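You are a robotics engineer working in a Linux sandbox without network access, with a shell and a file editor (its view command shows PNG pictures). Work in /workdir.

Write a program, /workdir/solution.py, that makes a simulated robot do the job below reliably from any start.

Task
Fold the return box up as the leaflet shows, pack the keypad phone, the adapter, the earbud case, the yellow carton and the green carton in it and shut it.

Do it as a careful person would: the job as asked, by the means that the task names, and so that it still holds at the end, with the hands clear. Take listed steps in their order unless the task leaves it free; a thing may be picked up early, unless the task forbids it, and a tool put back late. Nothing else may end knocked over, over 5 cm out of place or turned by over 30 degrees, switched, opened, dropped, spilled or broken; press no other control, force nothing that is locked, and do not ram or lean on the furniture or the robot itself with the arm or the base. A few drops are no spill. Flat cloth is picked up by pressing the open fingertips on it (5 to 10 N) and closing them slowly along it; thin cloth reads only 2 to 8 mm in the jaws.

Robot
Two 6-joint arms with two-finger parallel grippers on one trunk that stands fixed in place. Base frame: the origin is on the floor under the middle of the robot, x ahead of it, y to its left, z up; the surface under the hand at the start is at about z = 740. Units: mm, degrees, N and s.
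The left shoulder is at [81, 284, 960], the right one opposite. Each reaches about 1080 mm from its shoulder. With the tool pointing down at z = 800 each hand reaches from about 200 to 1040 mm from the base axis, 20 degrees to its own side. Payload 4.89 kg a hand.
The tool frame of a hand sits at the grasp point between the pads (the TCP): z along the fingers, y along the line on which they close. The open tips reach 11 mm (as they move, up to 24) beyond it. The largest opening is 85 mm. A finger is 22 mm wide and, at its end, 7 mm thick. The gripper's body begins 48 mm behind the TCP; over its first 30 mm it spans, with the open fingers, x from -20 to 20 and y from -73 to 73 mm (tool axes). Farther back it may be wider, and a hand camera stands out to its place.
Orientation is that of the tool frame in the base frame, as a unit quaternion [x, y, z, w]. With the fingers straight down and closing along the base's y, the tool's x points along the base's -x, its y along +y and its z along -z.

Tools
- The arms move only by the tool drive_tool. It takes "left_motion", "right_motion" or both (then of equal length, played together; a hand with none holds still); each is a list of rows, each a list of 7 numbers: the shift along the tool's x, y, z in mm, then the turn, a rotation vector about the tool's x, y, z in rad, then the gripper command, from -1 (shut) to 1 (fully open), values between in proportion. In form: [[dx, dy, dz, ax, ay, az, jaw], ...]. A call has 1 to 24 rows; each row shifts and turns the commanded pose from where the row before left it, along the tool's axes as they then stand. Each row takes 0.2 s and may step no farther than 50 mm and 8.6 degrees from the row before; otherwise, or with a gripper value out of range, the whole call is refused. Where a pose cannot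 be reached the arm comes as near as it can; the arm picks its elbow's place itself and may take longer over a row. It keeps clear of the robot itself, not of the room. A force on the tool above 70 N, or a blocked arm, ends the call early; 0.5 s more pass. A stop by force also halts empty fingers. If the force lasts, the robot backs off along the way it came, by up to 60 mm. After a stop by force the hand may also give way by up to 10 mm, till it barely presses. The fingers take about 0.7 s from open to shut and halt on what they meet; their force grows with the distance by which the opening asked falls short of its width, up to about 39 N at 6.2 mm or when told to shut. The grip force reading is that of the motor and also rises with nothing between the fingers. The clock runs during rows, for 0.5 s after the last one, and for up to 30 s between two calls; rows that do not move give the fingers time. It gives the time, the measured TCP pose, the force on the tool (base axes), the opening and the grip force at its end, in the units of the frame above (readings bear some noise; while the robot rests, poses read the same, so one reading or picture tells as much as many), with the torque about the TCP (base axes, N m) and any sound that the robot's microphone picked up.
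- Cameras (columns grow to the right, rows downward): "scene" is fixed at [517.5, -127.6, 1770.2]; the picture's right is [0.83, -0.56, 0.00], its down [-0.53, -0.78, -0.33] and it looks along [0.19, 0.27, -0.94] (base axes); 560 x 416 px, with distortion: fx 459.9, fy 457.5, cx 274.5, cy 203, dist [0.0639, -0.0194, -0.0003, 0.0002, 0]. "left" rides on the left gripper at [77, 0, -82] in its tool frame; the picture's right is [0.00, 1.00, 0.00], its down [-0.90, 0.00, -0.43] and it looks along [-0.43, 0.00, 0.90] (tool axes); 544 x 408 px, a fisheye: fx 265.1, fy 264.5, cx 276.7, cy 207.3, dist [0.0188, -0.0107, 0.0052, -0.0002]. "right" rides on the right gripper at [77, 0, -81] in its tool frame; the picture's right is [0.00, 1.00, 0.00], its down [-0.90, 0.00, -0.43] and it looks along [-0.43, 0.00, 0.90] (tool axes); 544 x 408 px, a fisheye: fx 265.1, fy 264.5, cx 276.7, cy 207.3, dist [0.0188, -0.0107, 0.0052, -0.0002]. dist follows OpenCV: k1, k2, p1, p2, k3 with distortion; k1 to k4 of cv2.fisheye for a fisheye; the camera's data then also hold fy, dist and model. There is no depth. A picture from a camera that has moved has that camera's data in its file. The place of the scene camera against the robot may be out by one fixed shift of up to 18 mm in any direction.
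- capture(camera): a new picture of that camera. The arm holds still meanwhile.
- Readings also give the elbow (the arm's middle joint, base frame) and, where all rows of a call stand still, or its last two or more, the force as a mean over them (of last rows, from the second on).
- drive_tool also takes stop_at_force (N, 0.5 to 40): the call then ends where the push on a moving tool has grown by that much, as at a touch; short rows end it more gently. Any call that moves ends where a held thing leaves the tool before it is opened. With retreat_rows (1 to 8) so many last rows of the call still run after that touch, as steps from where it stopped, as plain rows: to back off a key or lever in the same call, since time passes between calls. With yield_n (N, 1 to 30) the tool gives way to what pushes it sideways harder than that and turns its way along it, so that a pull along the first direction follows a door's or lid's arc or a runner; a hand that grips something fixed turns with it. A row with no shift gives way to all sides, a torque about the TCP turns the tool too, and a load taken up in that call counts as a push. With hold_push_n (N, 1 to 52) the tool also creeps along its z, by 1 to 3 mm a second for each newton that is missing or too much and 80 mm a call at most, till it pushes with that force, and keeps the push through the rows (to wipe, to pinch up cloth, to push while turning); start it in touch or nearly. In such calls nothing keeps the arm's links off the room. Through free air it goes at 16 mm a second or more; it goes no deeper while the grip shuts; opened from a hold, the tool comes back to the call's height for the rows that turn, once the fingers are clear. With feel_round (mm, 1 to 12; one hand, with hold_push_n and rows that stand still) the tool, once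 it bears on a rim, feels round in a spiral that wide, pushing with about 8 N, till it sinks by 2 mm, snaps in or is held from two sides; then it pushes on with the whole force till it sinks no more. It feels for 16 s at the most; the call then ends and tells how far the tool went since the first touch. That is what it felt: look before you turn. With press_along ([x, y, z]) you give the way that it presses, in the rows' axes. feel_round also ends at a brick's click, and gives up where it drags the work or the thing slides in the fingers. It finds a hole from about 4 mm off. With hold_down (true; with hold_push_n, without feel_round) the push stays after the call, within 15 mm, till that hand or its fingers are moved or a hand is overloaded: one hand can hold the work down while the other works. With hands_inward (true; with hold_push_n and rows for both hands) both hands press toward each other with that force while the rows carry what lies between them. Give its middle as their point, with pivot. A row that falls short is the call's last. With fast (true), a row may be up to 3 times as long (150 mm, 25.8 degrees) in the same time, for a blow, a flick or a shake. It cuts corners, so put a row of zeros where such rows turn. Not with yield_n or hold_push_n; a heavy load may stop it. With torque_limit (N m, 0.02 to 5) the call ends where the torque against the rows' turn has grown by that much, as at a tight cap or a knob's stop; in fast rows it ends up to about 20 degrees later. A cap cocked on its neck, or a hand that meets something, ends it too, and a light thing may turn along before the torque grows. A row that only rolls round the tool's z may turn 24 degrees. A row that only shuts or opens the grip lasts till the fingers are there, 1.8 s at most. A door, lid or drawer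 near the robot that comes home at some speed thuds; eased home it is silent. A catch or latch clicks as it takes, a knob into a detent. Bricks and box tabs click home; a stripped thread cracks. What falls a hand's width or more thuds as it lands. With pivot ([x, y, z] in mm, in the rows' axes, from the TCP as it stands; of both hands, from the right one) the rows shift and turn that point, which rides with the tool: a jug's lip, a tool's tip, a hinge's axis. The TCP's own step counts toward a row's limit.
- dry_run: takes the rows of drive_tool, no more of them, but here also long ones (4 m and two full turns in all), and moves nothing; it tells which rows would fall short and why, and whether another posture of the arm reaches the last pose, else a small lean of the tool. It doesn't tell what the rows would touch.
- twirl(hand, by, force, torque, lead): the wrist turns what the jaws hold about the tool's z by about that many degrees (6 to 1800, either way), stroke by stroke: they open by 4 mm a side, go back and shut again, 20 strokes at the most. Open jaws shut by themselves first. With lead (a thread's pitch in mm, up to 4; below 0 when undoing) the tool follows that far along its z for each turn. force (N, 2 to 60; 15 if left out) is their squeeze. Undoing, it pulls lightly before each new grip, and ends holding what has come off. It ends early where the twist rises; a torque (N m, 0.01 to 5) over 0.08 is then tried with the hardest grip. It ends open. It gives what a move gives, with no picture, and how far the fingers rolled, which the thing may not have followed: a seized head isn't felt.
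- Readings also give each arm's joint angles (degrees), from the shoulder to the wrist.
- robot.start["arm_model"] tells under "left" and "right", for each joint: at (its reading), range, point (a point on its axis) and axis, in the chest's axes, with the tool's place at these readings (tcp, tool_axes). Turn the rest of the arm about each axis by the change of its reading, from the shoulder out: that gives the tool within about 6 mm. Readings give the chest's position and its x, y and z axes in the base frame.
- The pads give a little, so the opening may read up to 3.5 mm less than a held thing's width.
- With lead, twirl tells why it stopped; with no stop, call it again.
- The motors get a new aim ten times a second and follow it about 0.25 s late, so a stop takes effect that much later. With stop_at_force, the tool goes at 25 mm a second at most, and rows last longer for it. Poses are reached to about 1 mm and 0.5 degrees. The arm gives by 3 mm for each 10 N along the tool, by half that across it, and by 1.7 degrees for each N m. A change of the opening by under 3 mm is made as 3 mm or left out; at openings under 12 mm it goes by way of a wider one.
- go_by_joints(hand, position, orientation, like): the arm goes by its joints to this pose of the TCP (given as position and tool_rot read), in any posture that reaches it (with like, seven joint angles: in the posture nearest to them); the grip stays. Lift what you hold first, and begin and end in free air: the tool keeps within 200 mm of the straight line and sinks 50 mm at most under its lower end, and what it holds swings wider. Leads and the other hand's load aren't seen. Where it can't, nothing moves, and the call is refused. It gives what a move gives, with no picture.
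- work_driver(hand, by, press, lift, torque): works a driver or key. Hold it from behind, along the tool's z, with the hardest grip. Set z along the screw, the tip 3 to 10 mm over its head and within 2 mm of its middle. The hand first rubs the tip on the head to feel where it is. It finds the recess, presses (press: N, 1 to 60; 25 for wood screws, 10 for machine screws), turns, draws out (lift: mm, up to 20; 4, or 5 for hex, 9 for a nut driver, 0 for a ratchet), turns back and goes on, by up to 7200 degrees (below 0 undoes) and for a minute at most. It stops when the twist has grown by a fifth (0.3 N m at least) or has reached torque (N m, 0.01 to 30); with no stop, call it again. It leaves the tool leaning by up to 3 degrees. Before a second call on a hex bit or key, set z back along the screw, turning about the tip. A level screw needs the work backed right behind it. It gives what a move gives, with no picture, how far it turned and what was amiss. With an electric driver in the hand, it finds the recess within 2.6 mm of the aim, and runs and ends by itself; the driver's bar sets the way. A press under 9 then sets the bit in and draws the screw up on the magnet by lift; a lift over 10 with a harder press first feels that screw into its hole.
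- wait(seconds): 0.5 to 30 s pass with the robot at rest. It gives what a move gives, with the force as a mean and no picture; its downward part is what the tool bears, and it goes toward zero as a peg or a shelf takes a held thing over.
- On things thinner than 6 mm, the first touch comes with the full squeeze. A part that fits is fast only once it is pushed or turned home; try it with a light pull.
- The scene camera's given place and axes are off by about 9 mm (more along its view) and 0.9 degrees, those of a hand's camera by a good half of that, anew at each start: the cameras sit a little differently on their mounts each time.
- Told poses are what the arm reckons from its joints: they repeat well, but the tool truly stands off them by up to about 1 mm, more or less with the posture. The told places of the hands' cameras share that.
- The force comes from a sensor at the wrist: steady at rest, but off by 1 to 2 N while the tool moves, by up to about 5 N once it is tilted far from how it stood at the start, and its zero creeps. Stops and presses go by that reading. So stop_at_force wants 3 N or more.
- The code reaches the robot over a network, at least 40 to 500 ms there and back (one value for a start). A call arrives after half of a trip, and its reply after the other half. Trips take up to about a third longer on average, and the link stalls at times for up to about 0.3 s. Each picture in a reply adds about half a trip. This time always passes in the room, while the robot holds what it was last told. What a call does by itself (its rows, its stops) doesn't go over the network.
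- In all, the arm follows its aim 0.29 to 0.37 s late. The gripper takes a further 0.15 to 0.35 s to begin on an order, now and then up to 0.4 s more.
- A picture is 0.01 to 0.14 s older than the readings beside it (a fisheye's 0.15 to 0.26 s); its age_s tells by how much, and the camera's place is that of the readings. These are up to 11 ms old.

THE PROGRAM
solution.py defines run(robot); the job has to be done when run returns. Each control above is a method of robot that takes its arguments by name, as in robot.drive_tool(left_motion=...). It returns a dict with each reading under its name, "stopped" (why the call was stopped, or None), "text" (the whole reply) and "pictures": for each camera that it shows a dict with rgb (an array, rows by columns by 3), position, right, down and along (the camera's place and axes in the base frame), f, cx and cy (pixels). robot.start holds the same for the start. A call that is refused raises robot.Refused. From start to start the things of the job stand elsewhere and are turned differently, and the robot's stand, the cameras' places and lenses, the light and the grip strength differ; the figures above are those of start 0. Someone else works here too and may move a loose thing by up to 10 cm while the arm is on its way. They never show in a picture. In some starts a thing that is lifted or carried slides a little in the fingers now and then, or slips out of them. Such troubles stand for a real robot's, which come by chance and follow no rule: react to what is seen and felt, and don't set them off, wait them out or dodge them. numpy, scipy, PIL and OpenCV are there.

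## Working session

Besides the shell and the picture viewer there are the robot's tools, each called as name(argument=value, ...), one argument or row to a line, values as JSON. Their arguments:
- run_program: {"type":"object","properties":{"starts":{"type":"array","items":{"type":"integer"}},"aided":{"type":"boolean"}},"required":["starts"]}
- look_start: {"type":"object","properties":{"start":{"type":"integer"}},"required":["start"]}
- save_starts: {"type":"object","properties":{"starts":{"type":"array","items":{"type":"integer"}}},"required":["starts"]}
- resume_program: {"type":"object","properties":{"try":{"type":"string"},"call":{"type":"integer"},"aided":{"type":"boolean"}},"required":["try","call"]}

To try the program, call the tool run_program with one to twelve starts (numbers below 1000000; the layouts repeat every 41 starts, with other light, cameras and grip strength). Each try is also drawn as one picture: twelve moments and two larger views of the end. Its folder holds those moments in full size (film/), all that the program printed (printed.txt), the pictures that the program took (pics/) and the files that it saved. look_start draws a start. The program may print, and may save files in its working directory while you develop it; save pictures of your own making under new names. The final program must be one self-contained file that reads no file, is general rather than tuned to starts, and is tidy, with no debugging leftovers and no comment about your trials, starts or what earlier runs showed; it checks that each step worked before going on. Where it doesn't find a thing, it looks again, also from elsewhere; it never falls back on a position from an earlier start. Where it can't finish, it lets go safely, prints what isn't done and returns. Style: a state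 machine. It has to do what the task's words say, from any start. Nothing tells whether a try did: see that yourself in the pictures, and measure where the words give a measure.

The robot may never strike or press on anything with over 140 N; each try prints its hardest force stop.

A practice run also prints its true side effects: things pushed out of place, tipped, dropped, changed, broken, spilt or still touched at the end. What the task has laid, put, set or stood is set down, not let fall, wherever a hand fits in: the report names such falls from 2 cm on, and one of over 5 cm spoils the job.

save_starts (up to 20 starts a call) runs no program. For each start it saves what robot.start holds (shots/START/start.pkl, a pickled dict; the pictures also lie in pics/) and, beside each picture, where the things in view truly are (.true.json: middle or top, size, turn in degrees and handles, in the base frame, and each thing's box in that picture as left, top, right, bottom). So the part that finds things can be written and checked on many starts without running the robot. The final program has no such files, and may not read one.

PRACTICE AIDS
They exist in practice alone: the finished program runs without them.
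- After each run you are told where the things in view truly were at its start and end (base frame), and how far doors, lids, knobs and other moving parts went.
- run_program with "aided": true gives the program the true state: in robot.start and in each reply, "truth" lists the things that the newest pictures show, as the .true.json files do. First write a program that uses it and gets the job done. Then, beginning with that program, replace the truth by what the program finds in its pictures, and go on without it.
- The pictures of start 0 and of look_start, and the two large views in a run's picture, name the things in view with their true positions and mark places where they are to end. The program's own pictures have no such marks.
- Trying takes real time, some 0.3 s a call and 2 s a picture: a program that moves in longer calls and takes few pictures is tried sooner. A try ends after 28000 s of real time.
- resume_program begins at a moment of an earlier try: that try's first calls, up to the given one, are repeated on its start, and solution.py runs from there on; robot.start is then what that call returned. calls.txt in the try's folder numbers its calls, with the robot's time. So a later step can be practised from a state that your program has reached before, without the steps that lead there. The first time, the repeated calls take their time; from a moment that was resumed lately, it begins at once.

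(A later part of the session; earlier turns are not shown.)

```bash
cd /workdir; cat src/b_vision.py
```

```text
# ---------------------------------------------------------------------------------------------- seeing

TABLE_Z = 740.0
CARD = 3.0   # thickness of the card
CELL = 4.0   # size of a cell of the table's map
GRID = np.stack(np.meshgrid(np.arange(200, 1400, CELL), np.arange(-720, 720, CELL), indexing="ij"), -1)
MOUNT_SPREAD = np.array([5.0, 5.0, 5.0, 0.6, 0.6, 0.6])  # how far off a hand's camera may sit, and be turned

# The rims of the box's panels on its right half, from front to back, and how high each stands.
RIMS = {
    "inner wall": ([(0, -146.5), (49, -146.5), (51, -149.2), (84, -149.2), (86, -146.5), (115.3, -146.5),
                    (117.8, -109.3)], CARD),
    "front ear": ([(123.7, -109.3), (150.5, -109.3), (160.3, -89), (160.3, -57.5)], CARD),
    "side": ([(161.8, -57.5), (161.8, 57.5)], CARD),
    "back ear": ([(160.3, 57.5), (160.3, 86), (150.5, 106), (123.7, 106)], CARD),
    "wing": ([(118, 108), (128, 111), (138, 121), (150, 144), (150, 194), (118, 206)], CARD),
    "flap": ([(111.5, 213), (101.5, 246), (0, 246)], CARD),
    "flat front wall": ([(122.3, -101), (122.3, -66)], CARD),
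    "flat back wall": ([(121.6, 66), (121.6, 101)], CARD),
    "raised front": ([(0, -61.4), (120, -61.4)], 44.3),
    "raised side": ([(121.4, -55), (121.4, 55)], 41.7),
}
FLAT_BLANK = ("inner wall", "front ear", "side", "back ear", "wing", "flap")
BLANK_SHAPE = np.array([point for name in FLAT_BLANK for point in RIMS[name][0]], float)
BLANK_SHAPE = np.concatenate([BLANK_SHAPE, BLANK_SHAPE[::-1] * [-1, 1]])

CARD_EDGES = (("card", "table"),)
ITEM_EDGES = (("thing", "table"), ("coloured", "white"))

Outline = namedtuple("Outline", "points normals heights")


def outline_of(lines, spacing, margin):
    """Evenly spread points along (corners, height) lines that run counterclockwise round a thing."""
    parts = []
    for corners, height in lines:
        for a, b in zip(np.array(corners[:-1], float), np.array(corners[1:], float)):
            length = np.linalg.norm(b - a)
            if length > 2 * margin:
                along, count = (b - a) / length, max(1, round((length - 2 * margin) / spacing))
                parts += [(a + along * (margin + (length - 2 * margin) * (k + 0.5) / count),
                           (along[1], -along[0]), height) for k in range(count)]
    return Outline(*map(np.array, zip(*parts)))


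def both(*names):
    """These rims on the left and on the right."""
    return set(product(names, (-1, 1)))


def box_outline(rims):
    lines = [([(x * side, y) for x, y in RIMS[name][0][::side]], RIMS[name][1]) for name, side in sorted(rims)]
    return outline_of(lines, 5.0, 2.0)


def rounded_shape(size, radius):
    """The corners of a rectangle with rounded corners, counterclockwise."""
    return np.array([(np.array(size[:2]) / 2 - radius) * np.sign(ray(45 + quarter)) + radius * ray(quarter + angle)
                     for quarter in range(0, 360, 90) for angle in np.linspace(0, 90, 2 + int(radius / 4))])


def on_map(*shapes, margin=0.0):
    """The cells of the table's map that these polygons cover, grown by margin."""
    cells = np.zeros(GRID.shape[:2], np.uint8)
    for shape in shapes:
        cv2.fillPoly(cells, [np.round((shape[:, 1::-1] - GRID[0, 0, ::-1]) / CELL).astype(np.int32)], 1)
    return distance_to(cells > 0) <= margin


def distance_to(cells):
    return CELL * cv2.distanceTransform(np.uint8(~cells), cv2.DIST_L2, cv2.DIST_MASK_PRECISE)


class Picture:
    """A picture of a hand's camera. Its colours are told against the table's, which cancels tint and shade."""

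    def __init__(self, data, mount):
        self.mount = mount
        self.place = np.array(data["position"], float)
        self.axes = np.array([data["right"], data["down"], data["along"]], float)
        self.focal, self.centre = np.array([data["f"], data["fy"]]), np.array([data["cx"], data["cy"]])
        self.dist = np.array(data["dist"][:4], float)
        self.rgb = np.float32(data["rgb"])
        logs = np.log(cv2.GaussianBlur(self.rgb, (0, 0), 0.7) + 4)
        red, blue, light = logs[..., 0] - logs[..., 1], logs[..., 2] - logs[..., 1], logs.mean(-1)
        brown = (red > 0.12) & (red < 0.6) & (blue < -0.22) & (blue > -0.9) & (light > 3.8)
        if brown.sum() < 1500:
            raise Trouble("a picture shows no table")
        red, blue, light = (layer - np.median(layer[brown]) for layer in (red, blue, light))
        rows, columns = np.indices(light.shape)
        clear = np.hypot(columns - self.centre[0], rows - self.centre[1]) < 1.07 * self.focal[0]
        clear[[0, -1]] = clear[:, [0, -1]] = False
        table = np.float32((np.hypot(red / 0.12, blue / 0.18) < 1) & (light > -1.5) & clear)
        grey = (abs(red + 0.28) < 0.15) & (abs(blue - 0.37) < 0.18)
        shade = cv2.blur(table * light, (41, 41)) / (cv2.blur(table, (41, 41)) + 0.01)
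        dark = ((grey & (light - shade < -0.1)) | (light < -1.3)) & (table == 0)
        _, blobs = cv2.connectedComponents(np.uint8(dark | ~clear))
        kinds = {
            "table": table > 0,
            "thing": table == 0,
            "card": grey & (light > -0.55),
            "white": grey & (light - shade > 0.15),
            "green": (red < -0.48) & (blue < 0.3),
            "yellow": (red < -0.06) & (red > -0.42) & (blue < -0.16) & (light - shade > -0.6),
            "pink": (red > -0.1) & (blue > 0.33) & (light > -0.5),
            "blue": (red < -0.25) & (blue > 0.58),
            "black": dark & (blobs != blobs[0, 0]) & (blue < 0.58) & (red > -0.48),
        }
        kinds["coloured"] = kinds["thing"] & ~kinds["white"]
        self.kinds = {name: np.float32(kind & clear) for name, kind in kinds.items()}

    def project(self, points, mount=None):
        mount = self.mount if mount is None else mount
        turn = Rotation.from_rotvec(mount[3:], degrees=True).as_matrix()
        x, y, z = np.moveaxis(((points - self.place) @ self.axes.T - mount[:3]) @ turn, -1, 0)
        radius = np.hypot(x, y) + 1e-9
        angle = np.minimum(np.arctan2(radius, z), 1.5)
        scale = angle * np.polyval([*self.dist[::-1], 1], angle ** 2) / radius
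        return np.stack([x * scale, y * scale], -1) * self.focal + self.centre

    @staticmethod
    def read(layer, pixels):
        return cv2.remap(layer, np.float32(pixels), None, cv2.INTER_LINEAR)

    def shows(self, kind, points):
        """How much each of these points (rows by columns by 3) looks like that kind of surface."""
        return self.read(self.kinds[kind], self.project(points))

    def mapped(self, kind, height):
        return self.shows(kind, np.dstack([GRID, np.full(GRID.shape[:2], TABLE_Z + height)]))

    def silhouette(self, outline, frame):
        """The outline as it is seen from here: the foot of the faces in view and the top of the others."""
        facing = ((frame.to_local(self.place)[:2] - outline.points) * outline.normals).sum(-1) > 0
        return np.column_stack([outline.points, np.where(facing, 0, outline.heights)])

    def edges(self, outline, frame, contrasts, reach):
        """Looks across the outline, within reach pixels, for a step between an (inside, outside) pair of kinds."""
        points = self.silhouette(outline, frame)
        normals = np.column_stack([outline.normals, 0 * outline.heights])
        pixels = self.project(frame.to_base(points))
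        along = self.project(frame.to_base(points + np.cross(UP, normals))) - pixels
        across = np.stack([-along[:, 1], along[:, 0]], -1) / (np.linalg.norm(along, axis=1, keepdims=True) + 1e-9)
        across *= np.sign(((self.project(frame.to_base(points + normals)) - pixels) * across).sum(-1))[:, None]
        steps = np.arange(-2 * reach - 14, 2 * reach + 15) / 2
        lines = pixels[:, None] + steps[:, None] * across[:, None]
        middle, depths = np.arange(14, len(steps) - 14), np.arange(4, 8)[:, None]
        near = np.min([np.where(np.minimum(self.read(self.kinds[inside], lines)[:, middle - depths].mean(1),
                                           self.read(self.kinds[outside], lines)[:, middle + depths].mean(1)) > 0.7,
                                abs(steps[middle]) + 100 * rank, np.inf)
                       for rank, (inside, outside) in enumerate(contrasts)], 0)
        found = np.flatnonzero(np.isfinite(near.min(1)))
        colours, at = self.read(self.rgb, lines)[found], middle[near[found].argmin(1)]
        for _ in range(3):
            window = np.take_along_axis(colours, (at[:, None] + np.arange(-6, 7))[..., None], 1)
            within, beyond = window[:, :2].mean(1), window[:, -2:].mean(1)
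            contrast = within - beyond
            share = ((window - beyond[:, None]) * contrast[:, None]).sum(-1) / ((contrast ** 2).sum(-1)[:, None] + 1)
            offset = steps[at] + (np.clip(share, 0, 1).sum(1) - 6.5) / 2
            at = np.clip(np.round(2 * (offset - steps[0])).astype(int), 6, len(steps) - 7)
        return found, points[found], pixels[found] + offset[:, None] * across[found], across[found]


def fit_outline(pictures, outline, frame, contrasts=CARD_EDGES, reaches=(10, 5, 3, 2), calibrate=False):
    """Moves frame till the outline lies on the pictures' edges; with calibrate, corrects the cameras too.

    Returns the frame, and for each point of the outline whether an edge was seen right on it.
    """
    mounts = list({id(picture.mount): picture.mount for picture in pictures}.values()) if calibrate else []
    slots = {id(mount): slice(3 + 6 * k, 9 + 6 * k) for k, mount in enumerate(mounts)}
    guess = np.array([*frame.origin[:2], frame.yaw])
    values = np.concatenate([guess, *mounts])
    for reach in reaches:
        edges = [picture.edges(outline, frame, contrasts, reach) for picture in pictures]

        def misses(trial):
            moved = Frame(*trial[:2], frame.origin[2], trial[2])
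            return [((picture.project(moved.to_base(points), trial[slots[id(picture.mount)]] if calibrate else None)
                      - pixels) * across).sum(-1) for picture, (_, points, pixels, across) in zip(pictures, edges)]

        def errors(trial):
            return np.concatenate([*misses(trial), (trial[:3] - guess) / 50,
                                   *(trial[slot] / MOUNT_SPREAD for slot in slots.values())])

        values = least_squares(errors, values, loss="cauchy", f_scale=reach / 4, x_scale="jac", max_nfev=15).x
        frame = Frame(*values[:2], frame.origin[2], wrap(values[2]))
        for mount in mounts:
            mount[:] = values[slots[id(mount)]]
    seen = np.zeros(len(outline.points), bool)
    for (found, *_), miss in zip(edges, misses(values)):
        seen[found[abs(miss) < 1.3]] = True
    return frame, seen


def pins_down(outline, seen):
    """How many points' worth of edge were seen across the direction in which a fit is least sure."""
    return np.linalg.eigvalsh(outline.normals[seen].T @ outline.normals[seen])[0]


def share_bare(pictures, outline, frame):
    """How much of the rim in view shows bare table, which speaks against the box being there."""
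    normals = np.column_stack([outline.normals, 0 * outline.heights])
    table, card = (sum(picture.shows(kind, frame.to_base(picture.silhouette(outline, frame) - 4 * normals)[None]).sum()
                       for picture in pictures) for kind in ("table", "card"))
    return table / (table + card + 1)


def sweep_for_box(pictures, outline, frame):
    """The place round about frame at which the outline best parts card from table."""
    shifts = np.array([(x, y, 0) for x in range(-120, 121, 8) for y in range(-120, 121, 8)])
    normals = np.column_stack([outline.normals, 0 * outline.heights])
    trials = []
    for yaw in frame.yaw + np.arange(-40, 41, 4):
        turned, score = Frame(*frame.origin, yaw), 0
        for picture in pictures[-4:]:
            rim = picture.silhouette(outline, turned)
            inner, outer = (turned.to_base(rim + depth * normals)[::3] + shifts[:, None] for depth in (-8, 8))
            score += (picture.shows("card", inner) * picture.shows("table", outer)).sum(1)
        trials.append((score.max(), Frame(*(frame.origin + shifts[score.argmax()]), yaw)))
    return max(trials, key=lambda trial: trial[0])[1]


def search_blank(pictures):
    """Finds the flat blank anywhere on the table; returns its frame and the share of its rim that was seen."""
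    table, card = (sum(picture.mapped(kind, CARD) for picture in pictures) for kind in ("table", "card"))
    table, card = (layer / np.maximum(table + card, 1) for layer in (table, card))
    half = int(300 / CELL)
    best = []
    for yaw in range(-180, 180, 4):
        inside = np.zeros((2 * half + 1, 2 * half + 1), np.uint8)
        corners = Frame(0, 0, 0, yaw).to_base(BLANK_SHAPE)[:, 1::-1] / CELL + half
        cv2.fillPoly(inside, [np.round(corners).astype(np.int32)], 1)
        ring = np.float32(cv2.dilate(inside, np.ones((7, 7))) - inside)
        inside = np.float32(inside) / inside.sum()
        score = (cv2.filter2D(table, -1, ring / ring.sum() - 6 * inside, borderType=cv2.BORDER_CONSTANT)
                 + cv2.filter2D(card, -1, inside / 2, borderType=cv2.BORDER_CONSTANT))
        best.append((score.max(), yaw, GRID[np.unravel_index(score.argmax(), score.shape)]))
    first = max(best, key=lambda entry: entry[0])
    second = max((entry for entry in best if abs(wrap(entry[1] - first[1])) > 150), key=lambda entry: entry[0])
    outline = box_outline(both(*FLAT_BLANK))
    fits = [max((fit_outline([picture], outline, Frame(*place, TABLE_Z, yaw))
                 for picture in pictures), key=lambda fit: fit[1].sum()) for _, yaw, place in (first, second)]
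    frame, seen = max(fits, key=lambda fit: fit[1].sum())
    return frame, seen.mean()


class Item:
    """A thing to be packed: its looks, its place in the box, and where it was last seen."""

    def __init__(self, name, size, radius, colour, grip_axis, berth, berth_closing):
        self.name, self.size, self.colour = name, size, colour
        self.grip_axis, self.berth, self.berth_closing = grip_axis, berth, berth_closing
        self.shape = rounded_shape(size, radius)
        self.outline = outline_of([([*self.shape, self.shape[0]], size[2] - radius / 8)], 3.0, 1.0)
        self.frame = None
        self.packed = False

    def footprint(self):
        return self.frame.to_base(self.shape)

    def fit(self, picture, frame, reaches=(6, 3, 2)):
        """The item's frame near this one, and the share of its outline that bears the fit out."""
        frame, seen = fit_outline([picture], self.outline, frame, ITEM_EDGES, reaches)
        rim = picture.silhouette(self.outline, frame)
        rim[:, :2] -= 5 * self.outline.normals
        tinted = picture.shows(self.colour, frame.to_base(rim)[None]).mean()
        worst_side = min(seen[self.outline.normals @ ray(angle) > 0.7].mean() for angle in range(0, 360, 90))
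        return frame, (2 * seen.mean() + worst_side) / 3 * (tinted > 0.25)

    def search(self, picture, region, floor=TABLE_Z):
        """The best fit to any patch of the item's colour within this region of the map."""
        patches = np.uint8((picture.mapped(self.colour, floor - TABLE_Z + self.size[2] / 2) > 0.5) & region)
        patches = cv2.morphologyEx(patches, cv2.MORPH_CLOSE, np.ones((3, 3)))
        _, _, stats, middles = cv2.connectedComponentsWithStats(patches)
        area = stats[1:, cv2.CC_STAT_AREA] * CELL ** 2 / (self.size[0] * self.size[1])
        shifts = np.array([(x, y, 0) for x in range(-18, 19, 3) for y in range(-18, 19, 3)])
        normals = np.column_stack([self.outline.normals, 0 * self.outline.heights])
        fits = [(None, 0.0)]
        for middle in middles[1:][(area > 0.2) & (area < 5)]:
            trials = []
            for yaw in range(0, 180, 9):
                frame = Frame(*(GRID[0, 0] + CELL * middle[::-1]), floor, yaw)
                rim = picture.silhouette(self.outline, frame)
                inner, outer = (frame.to_base(rim + depth * normals)[::2] + shifts[:, None] for depth in (-2.5, 3.5))
                score = (picture.shows(self.colour, inner) - picture.shows(self.colour, outer)
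                         + picture.shows("thing", inner) - picture.shows("thing", outer)).mean(1)
                trials.append((score.max(), Frame(*(frame.origin + shifts[score.argmax()]), yaw)))
            best = max(trials, key=lambda trial: trial[0])[1]
            fits += [self.fit(picture, Frame(*best.origin, best.yaw + quarter)) for quarter in (0, 90)]
        return max(fits, key=lambda fit: fit[1])


def things_to_pack():
    """In the order of packing: the back row of the box first, gripped across it, then the front row."""
    return [Item("keypad phone", (44, 98, 17), 7, "blue", 0, (48, 26), 90),
            Item("yellow carton", (38, 72, 18), 1, "yellow", 0, (-55, 29), 90),
            Item("green carton", (38, 56, 17), 1, "green", 1, (69, -21), 0),
            Item("adapter", (36, 44, 18), 4, "black", 1, (-3, -21), 0),
            Item("earbud case", (48, 42, 18), 15, "pink", 0, (-72, -19), 0)]


def table_top(pictures, blank):
    """The cells of the map that are table, bare or under the blank or a small thing, and the x of its near edge."""
    bare = np.uint8(np.max([picture.mapped("table", 0) for picture in pictures], 0) > 0.5)
    bare = cv2.morphologyEx(cv2.morphologyEx(bare, cv2.MORPH_CLOSE, np.ones((3, 3))), cv2.MORPH_OPEN, np.ones((3, 3)))
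    _, labels, stats, _ = cv2.connectedComponentsWithStats(bare)
    bare = np.isin(labels, 1 + np.flatnonzero(stats[1:, cv2.CC_STAT_AREA] * CELL ** 2 > 30000))
    columns = bare.any(0) & (abs(GRID[0, :, 1]) < 450)
    if not columns.any():
        raise Trouble("the table isn't in view")
    edge = np.percentile(GRID[bare[:, columns].argmax(0), 0, 0], 25)
    top = np.uint8(bare | on_map(blank, margin=8))
    top = cv2.morphologyEx(top, cv2.MORPH_CLOSE, cv2.getStructuringElement(cv2.MORPH_ELLIPSE, (21, 21)))
    return (top > 0) & (GRID[..., 0] >= edge), edge
```

```bash
cd /workdir; cat src/c_fold.py
```

```text
# --------------------------------------------------------------------------------------------- folding

def wall_point(wall, top, inner, distance, push=0.0):
    """(Y, z) on the inner wall's outer face, or push deep in it, for these angles of the three front creases."""
    links = ((41.1, wall), (6.7, wall + top), (distance, wall + top + inner), (1.5 - push, wall + top + inner - 90))
    return [-60.6, 1.5] + sum(length * ray(angle) for length, angle in links) * [-1, 1]


def lid_point(back, lid, distance):
    """(Y, z) on the lid's outer face for these angles of the two back creases."""
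    return [60.6, 1.5] + 41 * ray(back) + distance * ray(back + lid) + 1.5 * ray(back + lid - 90)


def height_over(arm, pose):
    return arm.pose.place[2] - pose.place[2]


def slide_blank(rig, course, heading):
    """Takes the flat blank lightly between a fingertip of each hand and guides it through the frames of course.

    heading is the way, in the box frame, from the left finger's edge to the right one's.
    """
    edges = {0: (161.8, 25), 90: (0, 246), 180: (-161.8, 25), 270: (0, -146.5)}
    floors = dict.fromkeys(rig.arms, 0.0)

    def pose_at(arm, box, out, z):
        edge = Frame(*box.to_base(edges[(heading + 90 - 90 * arm.side) % 360]), box.yaw + heading)
        return edge.finger((out * arm.side, 0, floors[arm] + z), 0, (0, -12), (-arm.side, -1))

    def both(*stations):
        return {arm: [pose_at(arm, *station) for station in stations] for arm in rig.arms}

    first, last = course[0], course[-1]
    rig.travel(both((first, 9, 90), (first, 9, 30)))
    for arm in rig.arms:
        touched = arm.touch(pose_at(arm, first, 9, -4), 3)
        floors[arm] = height_over(arm, pose_at(arm, first, 9, 0)) if touched else -1.0
        if floors[arm] > 2.5:
            raise Trouble("something lies beside the blank's edge")
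    rig.move(both((first, 9, -0.3), (first, -2, -0.3)), step=3, dwell=1)
    rig.move(both(*((box, -2, -0.3) for box in course)), dwell=2)
    rig.move(both((last, 3, -0.3), (last, 8, 2), (last, 8, 70)))


def bear_on(arm, pose_at, height, force):
    """Sets the fingertips on card that lies at this height, and keeps pressing; pose_at takes their height."""
    arm.travel(pose_at(max(height + 50, 90)))
    arm.move(pose_at(height + 21))
    if not arm.touch(pose_at(height - 10)) or abs(height_over(arm, pose_at(height))) > 8:
        raise Trouble("the card isn't where it should be held")
    arm.hold_down(force)


def hold_flat(arm, box, spot):
    """Holds the blank on the table at this spot of the arm's own half, the wrist leaning out of the other's way."""
    x, y = spot
    bear_on(arm, lambda z: box.finger((x * arm.side, y, z), 0, (20 * arm.side, 0), (arm.side, 0)), CARD, 40)


def hold_front_wall(arm, box):
    bear_on(arm, lambda z: box.finger((20 * arm.side, -52, z), 0, (0, -42), (0, 1)), 50, 20)


def catch_edge(arm, pose_at, edge, force):
    """Presses the side of a fingertip on the cut edge of a flat panel, so that friction can lift the panel.

    pose_at takes the finger's distance out and its height. Returns both as they are then, and whether
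    the edge was felt.
    """
    arm.travel(pose_at(edge + 7, 70))
    arm.move(pose_at(edge + 7, 22))
    floor = height_over(arm, pose_at(edge, 0)) if arm.touch(pose_at(edge + 7, -4), 3) else -1.0
    if floor > 2.5:
        raise Trouble("something lies beside the blank's edge")
    outward, unloaded = pose_at(1, 0).place - pose_at(0, 0).place, arm.force
    arm.move(pose_at(edge + 7, floor - 0.6), pose_at(edge + 2, floor - 0.6), step=3)
    for depth in force / SIDE_STIFFNESS + 0.3 + np.arange(0, 9, 2):
        arm.move(pose_at(edge - depth, floor - 0.6), step=3)
        if (arm.force - unloaded) @ outward > force - 2:
            return edge - depth, floor, True
    return edge - force / SIDE_STIFFNESS, floor, False


def fold_over(arm, pose_at, length, force, last):
    """Turns a panel from flat over to the angle last; returns the finger's pose for any angle.

    pose_at takes the finger's distance from the crease and its height. A first small lift leaves
    the edge standing off the table, so that the finger then gets a safe hold under it.
    """
    def arc(angle):
        if angle > 90:
            out, z = (length - 6) * ray(angle) + 1.5 * ray(angle - 90)
            return pose_at(out, floor + 1.5 + z)
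        preload = (length - reach) * np.interp(angle, [0, 30, 60], [1, 0.9, 0])
        return pose_at(length * cos(angle) + 1.5 * sin(angle) - preload,
                       floor + min(length * (sin(angle) - angle / 320) - 0.5, 0.75 * length))

    reach, floor, _ = catch_edge(arm, pose_at, length, force)
    arm.move(*[arc(angle) for angle in (0, 2, 5, 8, 12, 16, 22, 27, 32)], dwell=5)
    arm.move(pose_at(length + 6, floor + 12), pose_at(length + 6, floor - 0.3), pose_at(length + 2, floor - 0.3),
             arc(0), step=4)
    angles = (4, 10, 16, 22, 30, 40, 50, 60, 75, 90, 105, 120, 135, 150, 160)
    arm.move(*[arc(angle) for angle in angles if angle < last], arc(last))
    return arc


def beside(arm, box, crease, y):
    """The finger's pose beside a side wall or wing, for a distance from its crease and a height."""
    return lambda out, z: box.finger((arm.side * (crease + out), y, z), 90 * arm.side, rim=(-arm.side, 0))


def crease_side(arm, box):
    """Presses the side wall far over, since it springs back by nearly half."""
    arc = fold_over(arm, beside(arm, box, 121.6, 0), 40.2, 9, 145)
    arm.hold_down(22)
    arm.rig.wait(3)
    arm.take_aim_from_reading()
    arm.holding_down = False
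    arm.move(arc(135), arc(120), arc(100), shifted(arc(90), UP * 20), shifted(arc(60), UP * 35))


def crease_wing(arm, box):
    arc = fold_over(arm, beside(arm, box, 117.1, 162), 32.9, 11, 178)
    arm.move(arm.aim, dwell=15)
    arm.move(arc(150), arc(135), arc(120), arc(100), shifted(arc(80), UP * 25), shifted(arc(80), UP * 45))


def crease_flap(arm, box):
    """Creases the flap only lightly: it holds the lid shut by springing against the front wall."""
    def pose_at(out, z):
        return box.finger((75 * arm.side, 212.6 + out, z), 0, (22 * arm.side, -10), (arm.side, -1))

    arc = fold_over(arm, pose_at, 33.4, 15, 110)
    loaded = arm.force
    arm.move(arc(90), arc(70), arc(50), shifted(arc(35), UP * 15), shifted(arc(50), UP * 60))
    if np.linalg.norm(loaded - arm.force) < 2.5:
        raise Trouble("the flap slipped off the finger")


def crease_ear(arm, box, end):
    """Sweeps the front (end -1) or back (end 1) ear of a standing side wall in and far round.

    The finger rises and draws outward on the way, which keeps the ear's tip up out of the tab's slot.
    """
    def pose_at(angle, above=0):
        normal = ray(angle)
        radius, z, lean = (np.interp(angle, [45, 110, 140], values) for values in ([37, 27, 33], [6, 16, 6], [8, 8, 0]))
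        place = [121.6, 57.2] + radius * ray(angle + 90) + normal * (1.4 + abs(normal) @ FINGER_HALF)
        return box.finger((*place * [arm.side, end], z + above), 90 * arm.side, (lean * arm.side, 0))

    arm.travel(pose_at(-75, 55))
    arm.move(pose_at(-75, 10), *[pose_at(angle) for angle in range(-75, 46, 15)])
    if arm.move(*[pose_at(angle) for angle in (60, 75, 90, 105, 120, 135)], stop_at_force=10):
        arm.move(pose_at(60), pose_at(30))
        raise Trouble("an ear caught on something")
    arm.move(pose_at(150), pose_at(158), dwell=10 if end > 0 else 5)
    arm.move(*[pose_at(angle) for angle in (140, 120, 100, 80, 60)], pose_at(60, 55))


def lift_front_wall(arm, box):
    """Lifts the front wall by the inner wall's side edge, so that it stays high enough for a finger to get under it."""
    def pose_at(out, floor, angle=0):
        bend = np.interp(angle, [0, 10, 25, 55], [0, 2.5, 5, 6])
        y, z = wall_point(angle, bend, bend, 21)
        return box.finger((arm.side * out, y, floor + z), 90 * arm.side, rim=(-arm.side, 1))

    reach, floor, felt = catch_edge(arm, pose_at, 116.8, 12)
    if not felt:
        return arm.move(pose_at(130, floor), pose_at(130, floor + 70))
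    angles = (1, 3, 5, 8, 12, 16, 20, 25, 30, 37, 45, 52, 60, 68, 76, 82, 88)
    arm.move(*[pose_at(reach, floor - 0.5, angle) for angle in angles])
    loaded = arm.force
    arm.move(*[pose_at(reach, floor - 0.5, angle) for angle in (80, 70, 60, 50)],
             pose_at(130, floor + 5, 50), pose_at(130, floor + 45, 50))
    if np.linalg.norm(loaded - arm.force) < 4:
        raise Trouble("the front wall slipped off the finger")


def roll_front_wall(arm, box):
    """One finger stands the front wall up, the other rolls the inner wall over the ears; then they pinch both."""
    def jaws(front, rear):
        return box.jaws(40 * arm.side, front, rear, arm.side)

    def push(wall, top, inner, opening, depth=0):
        lower = np.interp(wall + top + inner, [125, 145], [1, 0])
        rear = wall_point(wall, top, inner, 27 + 3 * lower, depth) - 7 * lower * ray(45)
        return jaws(rear - opening * ray(45), rear)

    def roll(wall, top, inner):
        return jaws((-62.6 - 18.5 * sin(90 - max(wall, 87)), 20), wall_point(wall, top, inner, 27, 3))

    arm.travel(jaws((-165, 70), (-155, 80)))
    arm.move(push(20, 0, 0, 14))
    arm.move(*[push(*stage) for stage in ((40, 0, 0, 14), (55, 3, 2, 18), (70, 6, 4, 24), (85, 8, 7, 30, 1),
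                                          (90, 20, 10, 36, 2), (90, 35, 12, 38, 2), (89, 50, 12, 40, 2))])
    for stage in ((85, 65, 12), (83, 84, 12), (83, 90, 18), (85, 90, 30), (86, 90, 42), (87, 90, 52)):
        try:
            arm.move(roll(*stage))
        except Slip:
            arm.move(roll(*stage))
        if arm.force[2] > 18:
            raise Trouble("the inner wall doesn't go down")
    arm.move(*[jaws((-62.6, z), (-34, z)) for z in (20, 12, 5)], step=4)
    for opening in (22, 17, 13, 9):
        arm.move(jaws((-62.6, 5), (opening - 62.6, 5)), dwell=2)
    arm.move(arm.aim._replace(opening=0), dwell=4)
    arm.grip(30)
    arm.move(shifted(arm.aim, UP * 65))


def seat_tabs(arm, box, x):
    """Presses the top of the rolled wall, which drives its tabs into their slots."""
    def pose_at(z):
        return box.finger((x, -52, z), 90 * arm.side)

    arm.travel(pose_at(70))
    arm.move(pose_at(56))
    if arm.touch(pose_at(38)) and arm.rig.clicks < 2:
        arm.move(shifted(arm.aim, -7 * UP), step=2)
    arm.move(pose_at(70))


def raise_back_wall(arm, box):
    """Takes the lid by its wing and swings it up, which creases the back wall; it then stays half raised."""
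    def pose_at(angle, opening, above=0):
        y, z = [60.6, 1.5] + 107.4 * ray(angle) + 20.5 * ray(angle + 90)
        turn = box.attitude(0, (0, -8 - angle * 52 / 90))
        return Pose(box.to_base((116 * arm.side, y, z + above)) - turn.apply(UP * 12), turn, opening)

    arm.travel(pose_at(0, 30, 60))
    if arm.touch(pose_at(0, 30), 6):
        raise Trouble("the wing isn't standing where it should")
    arm.grip(0)
    if not 1 < arm.width < 7:
        raise Trouble("the wing isn't in the fingers")
    arm.move(*[pose_at(angle, 0) for angle in (5, *range(10, 91, 10))], dwell=10)
    kept = arm.width > 1
    arm.move(*[pose_at(angle, 0) for angle in (80, 70, 60)])
    arm.grip(26)
    arm.move(*[shifted(arm.aim, box.turn.apply([0, -30, z])) for z in (40, 90)])
    if not kept:
        raise Trouble("the wing slipped out of the fingers")


def lid_finger(box, point, x=5, lean=(22, 0)):
    return box.finger((x, *point), 0, lean, (1, -1))


def swing_lid(arm, box):
    """Pushes the lid over from behind till it hangs two thirds shut, then keeps it there from near its hinge."""
    arm.travel(lid_finger(box, (100, 190), 40, (28, 0)))
    arm.move(*[lid_finger(box, point, 40, (28, 0)) for point in ((185, 170), (185, 85))])
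    arm.move(*[lid_finger(box, lid_point(back, 0, 111) - [0, 15], x, (lean, 0))
               for back, x, lean in ((55, 40, 28), (65, 30, 26), (75, 20, 24), (85, 10, 22))])
    arm.move(*[lid_finger(box, lid_point(90, lid, distance))
               for lid, distance in ((0, 95), (10, 90), (20, 85), (30, 80), (40, 80), (50, 80), (60, 80))])
    arm.move(lid_finger(box, lid_point(90, 60, 60) - [0, 1], lean=(22, 5)),
             lid_finger(box, lid_point(90, 62, 40) - [0, 3], lean=(22, 12)))


def tuck_flap(left, right, box):
    """The left finger bends the flap in behind the front wall while the right one lowers the lid."""
    def tucking(y, z):
        return box.finger((0, y, z), 0, (-23, -4), (-1, 1))

    def lowering(depth):
        return lid_finger(box, lid_point(90, 67, 40) - [0, depth], lean=(22, 12))

    left.take_aim_from_reading()
    left.holding_down = False
    left.move(*[shifted(left.aim, box.turn.apply(shift)) for shift in ([0, -15, 15], [0, -40, 25])])
    right.move(lowering(3))
    left.travel(tucking(-85, 61))
    left.move(*[tucking(*point) for point in ((-68, 61), (-62, 54), (-56, 49), (-50, 48), (-43, 48))], step=5)
    right.move(lowering(6), lowering(10), lowering(14), step=2)
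    left.move(tucking(-60, 52), tucking(-66, 80), step=10)
    right.move(lowering(17), lowering(20), step=2)
    left.move(tucking(-34, 80), tucking(-34, 62))
    left.touch(tucking(-34, 38), 12)
    right.take_aim_from_reading()
    right.move(shifted(right.aim, UP * 10), shifted(right.aim, box.turn.apply([80, 0, 80])))
    left.rig.wait(4)
    left.move(tucking(-34, 50), tucking(-34, 80), step=4)


def lid_height(arm, box):
    """Feels how high the front of the lid stands."""
    arm.travel(box.finger((0, -30, 95)))
    if not arm.touch(box.finger((0, -30, 30)), 3):
        raise Trouble("there is no lid over the box")
    return height_over(arm, box.finger((0, -30, 0)))
```

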